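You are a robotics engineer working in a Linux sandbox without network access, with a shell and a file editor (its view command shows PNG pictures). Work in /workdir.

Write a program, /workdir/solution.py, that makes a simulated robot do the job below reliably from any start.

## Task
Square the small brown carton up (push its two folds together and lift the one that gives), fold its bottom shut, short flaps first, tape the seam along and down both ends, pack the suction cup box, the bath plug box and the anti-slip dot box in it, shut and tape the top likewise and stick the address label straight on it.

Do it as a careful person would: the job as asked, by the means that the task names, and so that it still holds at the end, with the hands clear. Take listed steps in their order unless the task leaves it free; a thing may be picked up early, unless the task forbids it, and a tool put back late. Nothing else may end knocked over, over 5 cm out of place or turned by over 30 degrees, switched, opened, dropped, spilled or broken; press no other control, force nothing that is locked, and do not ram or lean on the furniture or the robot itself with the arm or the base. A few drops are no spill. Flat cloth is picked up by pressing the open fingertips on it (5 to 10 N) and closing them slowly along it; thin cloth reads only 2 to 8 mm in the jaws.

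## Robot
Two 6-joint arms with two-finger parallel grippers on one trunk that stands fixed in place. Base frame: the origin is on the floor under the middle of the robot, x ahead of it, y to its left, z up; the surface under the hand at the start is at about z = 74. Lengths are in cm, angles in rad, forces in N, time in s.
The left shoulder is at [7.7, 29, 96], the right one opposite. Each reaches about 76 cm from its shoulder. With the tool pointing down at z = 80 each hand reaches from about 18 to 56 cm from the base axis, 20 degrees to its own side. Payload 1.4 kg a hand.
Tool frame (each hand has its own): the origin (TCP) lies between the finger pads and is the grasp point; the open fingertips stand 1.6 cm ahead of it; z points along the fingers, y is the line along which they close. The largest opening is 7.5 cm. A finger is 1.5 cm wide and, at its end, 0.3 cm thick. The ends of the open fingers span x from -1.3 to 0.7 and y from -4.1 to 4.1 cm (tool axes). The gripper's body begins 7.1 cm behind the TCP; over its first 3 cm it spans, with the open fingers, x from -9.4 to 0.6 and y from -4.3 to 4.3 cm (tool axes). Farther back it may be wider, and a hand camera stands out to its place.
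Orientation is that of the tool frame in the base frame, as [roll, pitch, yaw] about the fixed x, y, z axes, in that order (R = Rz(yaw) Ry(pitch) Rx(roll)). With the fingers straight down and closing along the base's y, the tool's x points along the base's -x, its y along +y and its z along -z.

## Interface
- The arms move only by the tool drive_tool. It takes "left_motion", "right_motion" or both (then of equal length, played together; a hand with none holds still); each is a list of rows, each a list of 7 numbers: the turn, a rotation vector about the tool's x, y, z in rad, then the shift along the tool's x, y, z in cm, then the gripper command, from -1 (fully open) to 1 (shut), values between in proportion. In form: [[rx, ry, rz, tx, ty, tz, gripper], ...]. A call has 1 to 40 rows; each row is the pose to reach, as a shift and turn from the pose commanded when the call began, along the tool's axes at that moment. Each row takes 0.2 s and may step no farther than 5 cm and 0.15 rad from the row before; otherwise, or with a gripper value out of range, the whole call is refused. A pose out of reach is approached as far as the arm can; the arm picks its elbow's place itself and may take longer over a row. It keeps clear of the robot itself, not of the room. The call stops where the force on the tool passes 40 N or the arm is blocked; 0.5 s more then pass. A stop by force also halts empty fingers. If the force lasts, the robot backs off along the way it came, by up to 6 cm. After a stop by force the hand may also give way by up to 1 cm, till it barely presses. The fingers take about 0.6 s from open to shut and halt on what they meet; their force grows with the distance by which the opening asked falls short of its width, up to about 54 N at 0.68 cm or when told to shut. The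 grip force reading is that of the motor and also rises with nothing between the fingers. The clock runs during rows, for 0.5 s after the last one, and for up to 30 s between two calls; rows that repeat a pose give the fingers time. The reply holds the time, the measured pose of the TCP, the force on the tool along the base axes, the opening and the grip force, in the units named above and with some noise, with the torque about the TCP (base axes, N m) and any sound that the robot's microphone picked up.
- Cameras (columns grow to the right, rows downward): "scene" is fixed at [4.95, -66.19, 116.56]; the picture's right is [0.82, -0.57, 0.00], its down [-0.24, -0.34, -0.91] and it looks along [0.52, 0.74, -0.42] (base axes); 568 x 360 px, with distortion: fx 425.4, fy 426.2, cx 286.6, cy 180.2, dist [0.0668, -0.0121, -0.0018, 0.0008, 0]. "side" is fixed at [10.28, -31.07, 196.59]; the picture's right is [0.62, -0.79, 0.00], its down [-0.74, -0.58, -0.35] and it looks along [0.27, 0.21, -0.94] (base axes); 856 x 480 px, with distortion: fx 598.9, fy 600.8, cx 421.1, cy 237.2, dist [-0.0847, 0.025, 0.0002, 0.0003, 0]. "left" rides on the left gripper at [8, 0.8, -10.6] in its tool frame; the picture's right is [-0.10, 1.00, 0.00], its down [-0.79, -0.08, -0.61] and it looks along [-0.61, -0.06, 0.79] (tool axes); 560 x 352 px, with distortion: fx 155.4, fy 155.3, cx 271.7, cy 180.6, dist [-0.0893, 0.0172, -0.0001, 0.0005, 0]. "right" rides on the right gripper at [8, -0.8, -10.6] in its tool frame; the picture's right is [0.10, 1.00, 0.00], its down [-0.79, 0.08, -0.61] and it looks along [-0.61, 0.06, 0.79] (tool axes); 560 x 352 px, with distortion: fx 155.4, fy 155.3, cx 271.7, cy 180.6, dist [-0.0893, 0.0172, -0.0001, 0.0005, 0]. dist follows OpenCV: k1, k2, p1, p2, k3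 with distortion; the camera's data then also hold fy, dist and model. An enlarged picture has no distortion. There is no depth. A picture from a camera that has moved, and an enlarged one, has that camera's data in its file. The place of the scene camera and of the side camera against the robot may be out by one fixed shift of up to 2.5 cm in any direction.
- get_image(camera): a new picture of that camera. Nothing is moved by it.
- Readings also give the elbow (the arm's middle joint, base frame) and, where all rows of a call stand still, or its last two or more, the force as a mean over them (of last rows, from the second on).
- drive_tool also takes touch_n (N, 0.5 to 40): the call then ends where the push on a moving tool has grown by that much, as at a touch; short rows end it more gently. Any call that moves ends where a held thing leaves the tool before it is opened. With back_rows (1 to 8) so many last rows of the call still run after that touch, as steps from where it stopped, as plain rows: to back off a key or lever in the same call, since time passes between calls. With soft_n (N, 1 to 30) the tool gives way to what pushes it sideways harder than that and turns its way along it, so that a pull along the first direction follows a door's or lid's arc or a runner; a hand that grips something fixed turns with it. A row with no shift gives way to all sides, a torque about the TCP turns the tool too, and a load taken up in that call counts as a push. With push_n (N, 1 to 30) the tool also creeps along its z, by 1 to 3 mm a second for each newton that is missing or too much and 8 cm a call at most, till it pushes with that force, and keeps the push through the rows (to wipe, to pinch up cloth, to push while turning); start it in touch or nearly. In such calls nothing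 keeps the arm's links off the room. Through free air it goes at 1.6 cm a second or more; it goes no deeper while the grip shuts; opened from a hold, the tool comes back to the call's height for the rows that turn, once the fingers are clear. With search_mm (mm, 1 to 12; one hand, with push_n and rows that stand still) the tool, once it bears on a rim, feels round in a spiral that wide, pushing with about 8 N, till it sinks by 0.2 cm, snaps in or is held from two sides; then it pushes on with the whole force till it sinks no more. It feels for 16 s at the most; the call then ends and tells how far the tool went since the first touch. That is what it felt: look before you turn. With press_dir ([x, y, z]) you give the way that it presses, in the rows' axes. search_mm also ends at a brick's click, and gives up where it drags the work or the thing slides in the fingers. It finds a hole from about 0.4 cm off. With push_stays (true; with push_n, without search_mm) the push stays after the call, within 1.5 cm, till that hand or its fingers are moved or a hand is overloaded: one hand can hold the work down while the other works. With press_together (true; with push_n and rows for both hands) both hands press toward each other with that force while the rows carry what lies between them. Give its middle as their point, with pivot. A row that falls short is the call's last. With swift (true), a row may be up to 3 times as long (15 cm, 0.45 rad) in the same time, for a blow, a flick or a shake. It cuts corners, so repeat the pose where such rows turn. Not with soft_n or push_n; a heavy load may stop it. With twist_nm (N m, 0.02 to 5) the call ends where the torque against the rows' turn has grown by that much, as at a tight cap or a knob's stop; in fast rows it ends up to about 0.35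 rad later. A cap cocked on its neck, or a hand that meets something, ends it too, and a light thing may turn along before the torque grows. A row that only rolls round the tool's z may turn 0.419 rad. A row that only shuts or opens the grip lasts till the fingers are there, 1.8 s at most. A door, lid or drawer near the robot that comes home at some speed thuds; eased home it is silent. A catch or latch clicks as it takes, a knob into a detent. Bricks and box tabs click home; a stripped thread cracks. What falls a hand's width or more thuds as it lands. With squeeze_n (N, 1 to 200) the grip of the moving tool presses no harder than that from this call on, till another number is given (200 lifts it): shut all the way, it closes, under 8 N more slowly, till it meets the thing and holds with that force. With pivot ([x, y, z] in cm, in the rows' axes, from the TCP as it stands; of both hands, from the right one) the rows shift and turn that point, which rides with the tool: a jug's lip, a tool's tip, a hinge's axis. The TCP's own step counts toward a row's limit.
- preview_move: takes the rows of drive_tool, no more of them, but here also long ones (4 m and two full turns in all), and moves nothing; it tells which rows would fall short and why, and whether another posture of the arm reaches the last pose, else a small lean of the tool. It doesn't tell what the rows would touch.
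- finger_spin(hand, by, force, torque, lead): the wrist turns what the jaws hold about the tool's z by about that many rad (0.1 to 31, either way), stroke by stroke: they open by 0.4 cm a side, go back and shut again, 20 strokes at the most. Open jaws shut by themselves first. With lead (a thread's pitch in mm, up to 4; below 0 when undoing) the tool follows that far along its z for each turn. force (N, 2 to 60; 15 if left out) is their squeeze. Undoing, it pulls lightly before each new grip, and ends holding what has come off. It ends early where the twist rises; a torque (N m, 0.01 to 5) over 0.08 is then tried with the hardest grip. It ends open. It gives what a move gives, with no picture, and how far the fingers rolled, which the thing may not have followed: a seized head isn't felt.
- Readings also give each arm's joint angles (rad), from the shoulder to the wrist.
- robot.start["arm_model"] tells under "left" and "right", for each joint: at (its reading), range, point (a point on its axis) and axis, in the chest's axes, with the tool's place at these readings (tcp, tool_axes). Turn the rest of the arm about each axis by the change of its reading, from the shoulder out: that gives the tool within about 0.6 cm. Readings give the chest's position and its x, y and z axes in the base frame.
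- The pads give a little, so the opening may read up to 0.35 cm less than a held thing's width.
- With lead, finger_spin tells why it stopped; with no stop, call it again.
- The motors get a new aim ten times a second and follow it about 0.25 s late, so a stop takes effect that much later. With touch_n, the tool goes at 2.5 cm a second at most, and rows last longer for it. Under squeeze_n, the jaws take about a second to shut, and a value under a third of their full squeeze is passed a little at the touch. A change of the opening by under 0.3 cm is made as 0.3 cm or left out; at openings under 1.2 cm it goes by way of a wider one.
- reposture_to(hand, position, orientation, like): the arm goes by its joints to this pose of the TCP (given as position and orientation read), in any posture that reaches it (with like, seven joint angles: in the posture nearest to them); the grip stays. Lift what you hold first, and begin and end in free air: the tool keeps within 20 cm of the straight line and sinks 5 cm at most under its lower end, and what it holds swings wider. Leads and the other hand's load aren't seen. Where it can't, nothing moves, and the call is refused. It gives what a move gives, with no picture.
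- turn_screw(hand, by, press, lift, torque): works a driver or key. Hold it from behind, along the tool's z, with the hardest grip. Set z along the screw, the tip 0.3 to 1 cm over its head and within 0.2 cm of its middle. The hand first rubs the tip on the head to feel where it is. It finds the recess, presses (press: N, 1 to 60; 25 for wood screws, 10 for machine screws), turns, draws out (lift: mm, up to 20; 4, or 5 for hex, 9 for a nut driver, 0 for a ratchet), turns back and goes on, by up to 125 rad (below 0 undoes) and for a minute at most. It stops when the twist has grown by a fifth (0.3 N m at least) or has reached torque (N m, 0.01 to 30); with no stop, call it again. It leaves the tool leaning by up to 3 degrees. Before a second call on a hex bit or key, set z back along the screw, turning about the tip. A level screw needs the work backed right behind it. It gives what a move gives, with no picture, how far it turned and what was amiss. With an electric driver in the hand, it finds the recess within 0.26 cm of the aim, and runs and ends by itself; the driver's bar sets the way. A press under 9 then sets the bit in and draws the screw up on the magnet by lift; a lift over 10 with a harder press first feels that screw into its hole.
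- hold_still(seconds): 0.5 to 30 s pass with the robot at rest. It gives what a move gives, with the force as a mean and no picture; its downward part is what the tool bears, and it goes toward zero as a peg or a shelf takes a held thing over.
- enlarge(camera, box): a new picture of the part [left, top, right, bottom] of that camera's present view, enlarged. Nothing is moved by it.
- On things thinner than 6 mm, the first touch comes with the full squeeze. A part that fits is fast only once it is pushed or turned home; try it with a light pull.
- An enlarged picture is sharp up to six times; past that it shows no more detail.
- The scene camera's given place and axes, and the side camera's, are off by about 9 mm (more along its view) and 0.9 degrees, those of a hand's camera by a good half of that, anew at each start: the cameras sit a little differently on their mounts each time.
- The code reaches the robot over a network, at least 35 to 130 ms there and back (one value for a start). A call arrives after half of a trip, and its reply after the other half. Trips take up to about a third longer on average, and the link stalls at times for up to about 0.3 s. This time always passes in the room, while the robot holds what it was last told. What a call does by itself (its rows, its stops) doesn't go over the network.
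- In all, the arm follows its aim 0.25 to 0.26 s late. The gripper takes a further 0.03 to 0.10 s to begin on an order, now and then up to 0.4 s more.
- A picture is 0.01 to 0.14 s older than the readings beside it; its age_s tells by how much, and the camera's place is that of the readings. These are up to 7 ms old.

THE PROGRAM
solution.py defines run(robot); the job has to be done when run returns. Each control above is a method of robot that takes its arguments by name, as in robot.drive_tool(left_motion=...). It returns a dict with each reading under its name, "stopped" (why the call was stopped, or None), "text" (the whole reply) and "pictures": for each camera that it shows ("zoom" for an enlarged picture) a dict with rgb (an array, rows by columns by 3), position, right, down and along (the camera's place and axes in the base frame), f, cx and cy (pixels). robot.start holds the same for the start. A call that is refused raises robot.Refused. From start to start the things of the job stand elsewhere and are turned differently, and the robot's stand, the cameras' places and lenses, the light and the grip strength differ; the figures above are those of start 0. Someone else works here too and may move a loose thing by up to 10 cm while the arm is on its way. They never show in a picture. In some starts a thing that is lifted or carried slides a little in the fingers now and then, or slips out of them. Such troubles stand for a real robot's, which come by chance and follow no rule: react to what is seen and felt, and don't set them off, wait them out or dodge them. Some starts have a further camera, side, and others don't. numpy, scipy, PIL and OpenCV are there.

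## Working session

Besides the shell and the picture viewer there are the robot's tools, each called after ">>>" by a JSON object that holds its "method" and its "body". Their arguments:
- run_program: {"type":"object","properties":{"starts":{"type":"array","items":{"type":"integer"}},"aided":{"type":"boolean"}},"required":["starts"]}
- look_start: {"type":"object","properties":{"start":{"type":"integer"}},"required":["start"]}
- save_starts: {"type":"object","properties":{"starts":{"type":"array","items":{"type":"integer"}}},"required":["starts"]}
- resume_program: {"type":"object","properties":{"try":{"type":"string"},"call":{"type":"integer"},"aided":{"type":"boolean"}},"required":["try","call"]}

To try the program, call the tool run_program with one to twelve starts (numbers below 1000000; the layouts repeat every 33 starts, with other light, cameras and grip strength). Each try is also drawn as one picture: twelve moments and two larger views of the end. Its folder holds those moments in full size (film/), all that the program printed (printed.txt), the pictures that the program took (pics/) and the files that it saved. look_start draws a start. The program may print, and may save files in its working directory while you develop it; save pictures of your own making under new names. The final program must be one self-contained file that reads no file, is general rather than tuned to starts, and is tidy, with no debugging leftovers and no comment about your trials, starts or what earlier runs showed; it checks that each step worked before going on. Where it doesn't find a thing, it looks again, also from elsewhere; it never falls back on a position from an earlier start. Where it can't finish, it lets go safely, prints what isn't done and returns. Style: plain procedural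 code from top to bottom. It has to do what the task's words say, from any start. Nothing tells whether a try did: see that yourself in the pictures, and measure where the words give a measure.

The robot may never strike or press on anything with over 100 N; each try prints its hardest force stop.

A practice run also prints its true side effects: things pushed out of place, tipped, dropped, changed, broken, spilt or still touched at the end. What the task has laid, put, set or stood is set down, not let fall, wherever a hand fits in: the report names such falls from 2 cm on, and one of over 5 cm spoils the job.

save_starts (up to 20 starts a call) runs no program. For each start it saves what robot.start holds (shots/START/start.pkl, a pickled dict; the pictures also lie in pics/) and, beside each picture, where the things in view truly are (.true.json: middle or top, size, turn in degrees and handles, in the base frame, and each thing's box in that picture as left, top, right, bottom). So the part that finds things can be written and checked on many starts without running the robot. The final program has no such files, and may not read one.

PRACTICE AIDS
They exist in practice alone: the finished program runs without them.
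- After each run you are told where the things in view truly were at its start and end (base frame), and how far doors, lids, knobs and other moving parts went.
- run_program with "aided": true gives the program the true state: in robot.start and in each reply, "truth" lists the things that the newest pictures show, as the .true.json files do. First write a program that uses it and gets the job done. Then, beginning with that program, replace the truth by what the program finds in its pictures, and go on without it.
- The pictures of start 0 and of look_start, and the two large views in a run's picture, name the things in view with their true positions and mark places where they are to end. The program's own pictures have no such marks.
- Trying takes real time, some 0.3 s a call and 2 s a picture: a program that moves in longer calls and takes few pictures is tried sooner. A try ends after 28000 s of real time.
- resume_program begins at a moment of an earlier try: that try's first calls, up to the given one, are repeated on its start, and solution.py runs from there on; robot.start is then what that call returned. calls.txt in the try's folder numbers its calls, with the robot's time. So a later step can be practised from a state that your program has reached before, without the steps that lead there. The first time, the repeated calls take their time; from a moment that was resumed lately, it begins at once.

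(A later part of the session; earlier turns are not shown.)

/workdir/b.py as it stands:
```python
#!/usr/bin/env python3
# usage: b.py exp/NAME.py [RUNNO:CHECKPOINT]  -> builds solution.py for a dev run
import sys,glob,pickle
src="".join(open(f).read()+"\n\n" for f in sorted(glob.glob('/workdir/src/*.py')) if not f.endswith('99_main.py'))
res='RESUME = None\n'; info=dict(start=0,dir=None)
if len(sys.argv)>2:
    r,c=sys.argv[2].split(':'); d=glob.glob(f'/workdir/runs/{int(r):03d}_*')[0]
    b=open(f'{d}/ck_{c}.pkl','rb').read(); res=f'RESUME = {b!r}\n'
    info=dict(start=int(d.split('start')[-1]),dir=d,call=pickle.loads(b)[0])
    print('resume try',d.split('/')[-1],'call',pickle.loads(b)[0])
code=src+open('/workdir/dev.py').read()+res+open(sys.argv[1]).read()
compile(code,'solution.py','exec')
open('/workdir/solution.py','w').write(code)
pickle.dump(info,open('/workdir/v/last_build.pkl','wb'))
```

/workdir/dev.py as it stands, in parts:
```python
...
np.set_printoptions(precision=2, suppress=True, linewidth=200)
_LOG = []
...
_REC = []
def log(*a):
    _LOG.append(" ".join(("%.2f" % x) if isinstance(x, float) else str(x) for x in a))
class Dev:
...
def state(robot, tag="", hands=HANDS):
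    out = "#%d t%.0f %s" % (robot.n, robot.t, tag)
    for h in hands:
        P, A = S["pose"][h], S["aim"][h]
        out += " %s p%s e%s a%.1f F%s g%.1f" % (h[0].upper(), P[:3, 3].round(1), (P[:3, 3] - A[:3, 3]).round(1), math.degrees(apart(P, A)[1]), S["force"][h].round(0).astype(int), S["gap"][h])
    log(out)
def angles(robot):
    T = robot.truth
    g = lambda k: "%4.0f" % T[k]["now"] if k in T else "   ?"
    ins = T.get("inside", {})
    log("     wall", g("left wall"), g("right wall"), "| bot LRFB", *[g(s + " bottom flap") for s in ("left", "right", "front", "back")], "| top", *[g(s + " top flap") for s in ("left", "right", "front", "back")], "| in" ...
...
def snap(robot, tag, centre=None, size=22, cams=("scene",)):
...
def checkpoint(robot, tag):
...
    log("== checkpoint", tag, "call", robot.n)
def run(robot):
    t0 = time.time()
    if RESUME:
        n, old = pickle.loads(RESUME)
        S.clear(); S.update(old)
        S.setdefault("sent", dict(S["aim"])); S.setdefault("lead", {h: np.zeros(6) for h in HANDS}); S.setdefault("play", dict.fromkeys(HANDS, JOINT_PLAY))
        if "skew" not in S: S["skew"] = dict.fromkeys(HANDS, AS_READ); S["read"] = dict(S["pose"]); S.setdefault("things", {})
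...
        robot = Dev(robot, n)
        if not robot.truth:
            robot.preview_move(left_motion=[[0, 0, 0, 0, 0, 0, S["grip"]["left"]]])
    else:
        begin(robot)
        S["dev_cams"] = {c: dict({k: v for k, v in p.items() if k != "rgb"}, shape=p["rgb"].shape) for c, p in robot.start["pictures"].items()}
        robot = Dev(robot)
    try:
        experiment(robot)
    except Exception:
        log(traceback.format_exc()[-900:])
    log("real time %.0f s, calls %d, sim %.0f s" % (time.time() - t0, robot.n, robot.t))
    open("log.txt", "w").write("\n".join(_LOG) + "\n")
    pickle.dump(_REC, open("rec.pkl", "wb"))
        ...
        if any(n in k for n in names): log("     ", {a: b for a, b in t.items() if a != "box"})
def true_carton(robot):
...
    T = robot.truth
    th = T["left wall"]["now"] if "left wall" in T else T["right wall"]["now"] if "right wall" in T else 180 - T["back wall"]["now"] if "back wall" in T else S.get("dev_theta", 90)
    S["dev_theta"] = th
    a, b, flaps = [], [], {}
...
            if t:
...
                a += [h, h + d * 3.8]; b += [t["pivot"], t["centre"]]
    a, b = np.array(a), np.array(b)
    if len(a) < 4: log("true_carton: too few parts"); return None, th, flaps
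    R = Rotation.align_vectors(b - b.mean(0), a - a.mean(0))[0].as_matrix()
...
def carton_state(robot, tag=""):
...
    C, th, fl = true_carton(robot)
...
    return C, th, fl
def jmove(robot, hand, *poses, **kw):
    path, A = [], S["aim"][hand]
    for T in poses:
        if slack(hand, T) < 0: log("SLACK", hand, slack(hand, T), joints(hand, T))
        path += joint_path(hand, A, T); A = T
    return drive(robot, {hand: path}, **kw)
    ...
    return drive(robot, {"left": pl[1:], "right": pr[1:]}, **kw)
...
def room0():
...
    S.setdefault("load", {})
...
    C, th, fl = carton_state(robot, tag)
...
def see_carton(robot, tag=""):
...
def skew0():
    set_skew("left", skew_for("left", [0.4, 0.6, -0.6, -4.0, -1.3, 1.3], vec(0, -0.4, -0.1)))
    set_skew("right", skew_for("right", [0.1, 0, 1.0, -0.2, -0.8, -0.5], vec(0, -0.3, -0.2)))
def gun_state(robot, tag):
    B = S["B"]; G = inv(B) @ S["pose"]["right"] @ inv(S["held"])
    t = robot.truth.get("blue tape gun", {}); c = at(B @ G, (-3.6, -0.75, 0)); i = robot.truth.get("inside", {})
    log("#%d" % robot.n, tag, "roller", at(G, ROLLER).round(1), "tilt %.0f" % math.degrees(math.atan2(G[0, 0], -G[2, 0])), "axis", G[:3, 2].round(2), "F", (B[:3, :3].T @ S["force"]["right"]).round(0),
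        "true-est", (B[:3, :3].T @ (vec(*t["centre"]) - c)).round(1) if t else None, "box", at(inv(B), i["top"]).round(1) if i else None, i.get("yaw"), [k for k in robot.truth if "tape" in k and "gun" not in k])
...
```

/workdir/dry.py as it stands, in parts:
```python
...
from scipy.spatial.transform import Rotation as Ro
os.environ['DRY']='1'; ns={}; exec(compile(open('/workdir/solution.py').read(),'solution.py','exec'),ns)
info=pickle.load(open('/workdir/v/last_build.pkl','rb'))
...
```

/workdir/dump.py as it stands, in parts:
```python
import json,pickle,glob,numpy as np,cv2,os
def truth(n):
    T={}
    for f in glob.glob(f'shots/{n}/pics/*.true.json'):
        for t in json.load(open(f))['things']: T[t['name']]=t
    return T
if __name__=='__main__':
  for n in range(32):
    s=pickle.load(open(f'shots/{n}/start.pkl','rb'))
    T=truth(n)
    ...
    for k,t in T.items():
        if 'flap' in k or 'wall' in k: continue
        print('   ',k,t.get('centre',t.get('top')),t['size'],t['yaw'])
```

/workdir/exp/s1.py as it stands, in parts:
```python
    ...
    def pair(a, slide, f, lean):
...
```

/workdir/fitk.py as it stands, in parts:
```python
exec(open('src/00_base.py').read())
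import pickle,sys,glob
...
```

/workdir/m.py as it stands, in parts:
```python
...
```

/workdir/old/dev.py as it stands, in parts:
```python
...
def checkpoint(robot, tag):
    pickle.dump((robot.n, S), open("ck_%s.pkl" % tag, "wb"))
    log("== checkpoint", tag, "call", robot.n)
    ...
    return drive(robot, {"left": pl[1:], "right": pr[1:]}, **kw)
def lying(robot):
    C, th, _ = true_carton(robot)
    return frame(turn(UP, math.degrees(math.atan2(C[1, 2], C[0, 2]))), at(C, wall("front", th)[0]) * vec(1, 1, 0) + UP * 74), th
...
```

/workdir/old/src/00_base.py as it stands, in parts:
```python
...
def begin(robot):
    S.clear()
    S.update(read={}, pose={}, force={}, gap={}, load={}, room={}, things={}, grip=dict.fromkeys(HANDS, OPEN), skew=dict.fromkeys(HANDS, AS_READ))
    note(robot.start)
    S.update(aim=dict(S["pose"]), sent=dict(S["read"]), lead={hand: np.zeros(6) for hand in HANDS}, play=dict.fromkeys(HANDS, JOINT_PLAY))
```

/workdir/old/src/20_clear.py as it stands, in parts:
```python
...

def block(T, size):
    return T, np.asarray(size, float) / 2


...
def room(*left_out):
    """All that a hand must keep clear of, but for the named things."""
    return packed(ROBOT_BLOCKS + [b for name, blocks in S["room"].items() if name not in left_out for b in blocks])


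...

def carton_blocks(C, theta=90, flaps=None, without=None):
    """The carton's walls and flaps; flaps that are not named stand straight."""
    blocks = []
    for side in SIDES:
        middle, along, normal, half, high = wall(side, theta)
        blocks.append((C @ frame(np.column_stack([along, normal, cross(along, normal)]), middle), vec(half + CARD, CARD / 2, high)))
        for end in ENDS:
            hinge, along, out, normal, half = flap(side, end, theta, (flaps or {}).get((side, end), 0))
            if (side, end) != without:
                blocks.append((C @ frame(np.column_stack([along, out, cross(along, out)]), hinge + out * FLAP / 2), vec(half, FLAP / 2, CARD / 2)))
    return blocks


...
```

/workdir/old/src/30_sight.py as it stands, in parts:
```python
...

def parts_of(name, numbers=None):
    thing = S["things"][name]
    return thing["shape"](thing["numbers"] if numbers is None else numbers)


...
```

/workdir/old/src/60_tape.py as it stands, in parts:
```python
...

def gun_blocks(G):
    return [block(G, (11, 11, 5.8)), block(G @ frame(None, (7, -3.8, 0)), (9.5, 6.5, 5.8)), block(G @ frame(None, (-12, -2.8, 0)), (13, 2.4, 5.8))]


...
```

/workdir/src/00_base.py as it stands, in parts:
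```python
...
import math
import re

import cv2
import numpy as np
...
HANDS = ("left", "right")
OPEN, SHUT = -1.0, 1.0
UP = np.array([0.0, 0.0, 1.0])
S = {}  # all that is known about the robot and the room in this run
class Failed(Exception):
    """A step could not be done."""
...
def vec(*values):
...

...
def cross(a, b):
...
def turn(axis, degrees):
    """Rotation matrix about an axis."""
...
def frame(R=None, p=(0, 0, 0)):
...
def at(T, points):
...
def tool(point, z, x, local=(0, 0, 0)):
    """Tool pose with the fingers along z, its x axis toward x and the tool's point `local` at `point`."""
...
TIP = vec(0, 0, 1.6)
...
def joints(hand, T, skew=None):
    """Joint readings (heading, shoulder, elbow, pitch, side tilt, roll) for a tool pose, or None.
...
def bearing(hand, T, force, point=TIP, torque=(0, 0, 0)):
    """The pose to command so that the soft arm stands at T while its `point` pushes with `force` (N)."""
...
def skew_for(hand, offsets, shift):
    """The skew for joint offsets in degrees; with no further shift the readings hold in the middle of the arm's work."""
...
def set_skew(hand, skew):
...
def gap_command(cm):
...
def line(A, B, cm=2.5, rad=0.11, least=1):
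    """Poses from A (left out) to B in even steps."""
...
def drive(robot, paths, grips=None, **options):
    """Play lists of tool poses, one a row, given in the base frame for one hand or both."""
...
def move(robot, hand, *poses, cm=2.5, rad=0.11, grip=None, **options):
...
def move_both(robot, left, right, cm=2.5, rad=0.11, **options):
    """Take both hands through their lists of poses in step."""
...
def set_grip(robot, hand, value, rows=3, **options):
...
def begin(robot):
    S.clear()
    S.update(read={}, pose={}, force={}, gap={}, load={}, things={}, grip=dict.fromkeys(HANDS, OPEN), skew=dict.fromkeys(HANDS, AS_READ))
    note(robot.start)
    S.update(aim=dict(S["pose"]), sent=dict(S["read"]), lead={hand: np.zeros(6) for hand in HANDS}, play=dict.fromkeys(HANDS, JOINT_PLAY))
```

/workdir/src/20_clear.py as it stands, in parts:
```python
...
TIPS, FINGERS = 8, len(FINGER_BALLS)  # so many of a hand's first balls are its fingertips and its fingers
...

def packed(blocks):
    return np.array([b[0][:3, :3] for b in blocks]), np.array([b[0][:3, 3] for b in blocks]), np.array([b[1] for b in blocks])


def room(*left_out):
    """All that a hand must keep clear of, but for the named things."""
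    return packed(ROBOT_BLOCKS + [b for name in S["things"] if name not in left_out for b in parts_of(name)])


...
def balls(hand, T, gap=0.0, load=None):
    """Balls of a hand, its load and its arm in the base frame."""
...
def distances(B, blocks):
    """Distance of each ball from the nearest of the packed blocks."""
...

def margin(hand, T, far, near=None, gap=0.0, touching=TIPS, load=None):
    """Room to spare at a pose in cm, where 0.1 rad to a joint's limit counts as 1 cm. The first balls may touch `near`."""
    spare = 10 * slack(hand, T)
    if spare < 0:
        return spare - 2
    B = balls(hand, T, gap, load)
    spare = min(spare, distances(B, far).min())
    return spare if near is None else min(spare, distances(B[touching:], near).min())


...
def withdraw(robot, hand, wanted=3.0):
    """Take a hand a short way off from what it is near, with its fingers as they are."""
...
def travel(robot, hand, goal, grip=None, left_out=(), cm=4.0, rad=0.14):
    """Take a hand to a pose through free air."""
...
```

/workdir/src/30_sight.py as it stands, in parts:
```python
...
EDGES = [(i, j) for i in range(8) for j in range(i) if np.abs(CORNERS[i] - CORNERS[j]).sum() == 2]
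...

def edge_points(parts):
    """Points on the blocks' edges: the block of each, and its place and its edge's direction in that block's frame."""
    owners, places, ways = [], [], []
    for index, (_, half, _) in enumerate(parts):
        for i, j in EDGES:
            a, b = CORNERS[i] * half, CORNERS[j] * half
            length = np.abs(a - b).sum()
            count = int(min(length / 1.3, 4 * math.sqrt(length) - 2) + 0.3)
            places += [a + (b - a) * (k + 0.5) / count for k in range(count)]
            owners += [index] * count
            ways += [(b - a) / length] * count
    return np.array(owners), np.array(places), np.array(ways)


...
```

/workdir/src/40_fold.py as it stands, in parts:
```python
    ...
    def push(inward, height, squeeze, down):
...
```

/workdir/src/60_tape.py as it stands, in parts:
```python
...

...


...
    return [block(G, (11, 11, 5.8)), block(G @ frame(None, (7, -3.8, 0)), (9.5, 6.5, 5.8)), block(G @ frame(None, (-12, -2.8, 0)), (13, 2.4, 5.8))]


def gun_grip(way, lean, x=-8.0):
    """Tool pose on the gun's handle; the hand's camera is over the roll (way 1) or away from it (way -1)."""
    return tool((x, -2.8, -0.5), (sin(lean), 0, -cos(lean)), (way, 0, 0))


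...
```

>>> {"method": "resume_program", "body": {"try": "047_start0", "call": 126, "aided": true}}

```text
start 0: the program ran to its end; ended at 298 s after 11 calls; force stops 0; side effects: order carton is still touched; order carton back is still touched; picture: runs/051_start0/film.png
truly, at the start (base frame, cm): suction cup box middle [30.2, 14.2, 75.8], turned -61.0 degrees; small brown carton inside top [39.8, -7.0, 81.8], turned -87.0 degrees; bath plug box middle [47.3, 17.1, 75.5], turned 116.0 degrees; anti-slip dot box middle [32.8, 26.1, 75.3], turned 164.0 degrees; address label middle [60.8, 14.3, 81.5], turned -78.0 degrees; small brown carton left bottom flap middle [35.6, -3.7, 74.8], turned to 0.0 degrees (shut 90.0, open 0.0); small brown carton front bottom flap middle [35.4, -7.3, 74.2], turned to 0.0 degrees (shut 90.0, open 0.0); small brown carton back bottom flap middle [36.1, -22.2, 75.1], turned to 0.0 degrees (shut 90.0, open 0.0); small brown carton left wall middle [44.1, -3.3, 74.8], turned to 2.0 degrees (shut 90.0, open 0.0); small brown carton right bottom flap middle [36.6, -25.7, 74.4], turned to -0.0 degrees (shut 90.0, open 0.0); small brown carton back wall middle [44.9, -21.8, 75.1], turned to 178.0 degrees (shut 90.0, open 0.0); small brown carton right wall middle [45.1, -25.3, 74.4], turned to 2.0 degrees (shut 90.0, open 0.0); small brown carton left top flap middle [52.6, -2.9, 74.8], turned to 0.0 degrees (shut 90.0, open 0.0); small brown carton front top flap middle [53.1, -6.4, 74.2], turned to 0.0 degrees (shut 90.0, open 0.0); small brown carton back top flap middle [53.8, -21.4, 75.1], turned to 0.0 degrees (shut 90.0, open 0.0); label feeder middle [64.1, 15.0, 77.7], turned -78.0 degrees
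truly, at the end (base frame, cm): small brown carton middle [31.8, -19.3, 86.6], turned -63.0 degrees; suction cup box middle [30.2, 14.2, 75.8], turned -61.0 degrees; small brown carton inside top [38.4, -15.9, 91.5], turned -63.0 degrees; bath plug box middle [47.3, 17.1, 75.5], turned 116.0 degrees; anti-slip dot box middle [32.8, 26.1, 75.3], turned 164.0 degrees; address label middle [60.8, 14.3, 81.5], turned -78.0 degrees; small brown carton back wall middle [45.8, -12.9, 87.5], turned to 92.5 degrees (shut 90.0, open 0.0); small brown carton front bottom flap middle [35.0, -17.7, 91.9], turned to 90.3 degrees (shut 90.0, open 0.0); small brown carton back bottom flap middle [42.1, -14.8, 92.3], turned to 90.3 degrees (shut 90.0, open 0.0); small brown carton front top flap middle [32.3, -19.0, 77.8], turned to 0.9 degrees (shut 90.0, open 0.0); small brown carton left bottom flap middle [35.1, -9.7, 91.7], turned to 90.5 degrees (shut 90.0, open 0.0); small brown carton right bottom flap middle [42.0, -22.7, 91.5], turned to 92.8 degrees (shut 90.0, open 0.0); small brown carton left wall middle [33.7, -6.1, 87.1], turned to 87.5 degrees (shut 90.0, open 0.0); small brown carton right wall middle [43.8, -26.1, 87.1], turned to 87.5 degrees (shut 90.0, open 0.0); small brown carton left top flap middle [34.2, -5.9, 78.6], turned to -0.0 degrees (shut 90.0, open 0.0); small brown carton right top flap middle [44.2, -25.9, 78.6], turned to 0.0 degrees (shut 90.0, open 0.0)
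truly, parts that move: small brown carton left bottom flap turns from 90 (shut) to 0 (open) degrees: 0 at the start, 0 to 90.6 on the way, 90.5 at the end; small brown carton front bottom flap turns from 90 (shut) to 0 (open) degrees: 0 at the start, 0 to 90.3 on the way, 90.3 at the end; small brown carton back bottom flap turns from 90 (shut) to 0 (open) degrees: 0 at the start, 0 to 90.4 on the way, 90.3 at the end; small brown carton left wall turns from 90 (shut) to 0 (open) degrees: 2 at the start, 2 to 87.5 on the way, 87.5 at the end; small brown carton right bottom flap turns from 90 (shut) to 0 (open) degrees: -0 at the start, -0 to 92.8 on the way, 92.8 at the end; small brown carton back wall turns from 90 (shut) to 0 (open) degrees: 178 at the start, 92.5 to 178 on the way, 92.5 at the end; small brown carton right wall turns from 90 (shut) to 0 (open) degrees: 2 at the start, 2 to 87.5 on the way, 87.5 at the end; small brown carton left top flap turns from 90 (shut) to 0 (open) degrees: 0 at the start, 0 to 0 on the way, -0 at the end
```

```bash
cd /workdir && ./m.py | cut -c1-190 | grep -v wall
```

```text
/workdir/runs/051_start0 2 pictures
! left (np.float64(1.4410818272168577), 524)
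! right (np.float64(1.7552168487188422), 580)
near F [ 4. -0. -1.] [-2. -1.  0.] tips [-8.35 -0.14  2.06] [8.24 0.35 1.55] box [ 39.2  -15.85  86.64] [-0. -0. -1.]
f6 F [6. 4. 0.] [-5. -5. -0.] tips [-8.   -0.01  2.17] [8.16 0.33 1.44] box [ 39.19 -15.84  86.66] [ 0. -0. -1.]
lift F [ 5.  3. -1.] [-5. -3. -2.] tips [-8.1  -0.04  2.05] [8.13 0.27 1.52] box [ 39.03 -15.78  88.93] [-0.03 -0.04 -1.  ]
down F [ 7.  2. -0.] [-4. -4.  1.] tips [-8.03  0.    2.18] [8.21 0.38 1.52] box [ 38.81 -15.97  86.89] [ 0.03  0.02 -1.  ]
f12 F [10.  7. -0.] [-12.  -5.  -1.] tips [-7.76  0.04  2.19] [8.1  0.31 1.46] box [ 38.83 -15.95  86.81] [ 0.02  0.01 -1.  ]
lift F [10.  5. -2.] [-8. -5. -2.] tips [-7.79  0.04  2.07] [8.07 0.28 1.51] box [ 38.99 -15.93  88.94] [-0.02 -0.02 -1.  ]
down F [11.  6.  0.] [-11.  -6.   2.] tips [-7.76  0.08  2.19] [8.17 0.33 1.49] box [ 38.79 -16.1   87.06] [ 0.05  0.02 -1.  ]
real time 22 s, calls 137, sim 298 s
```

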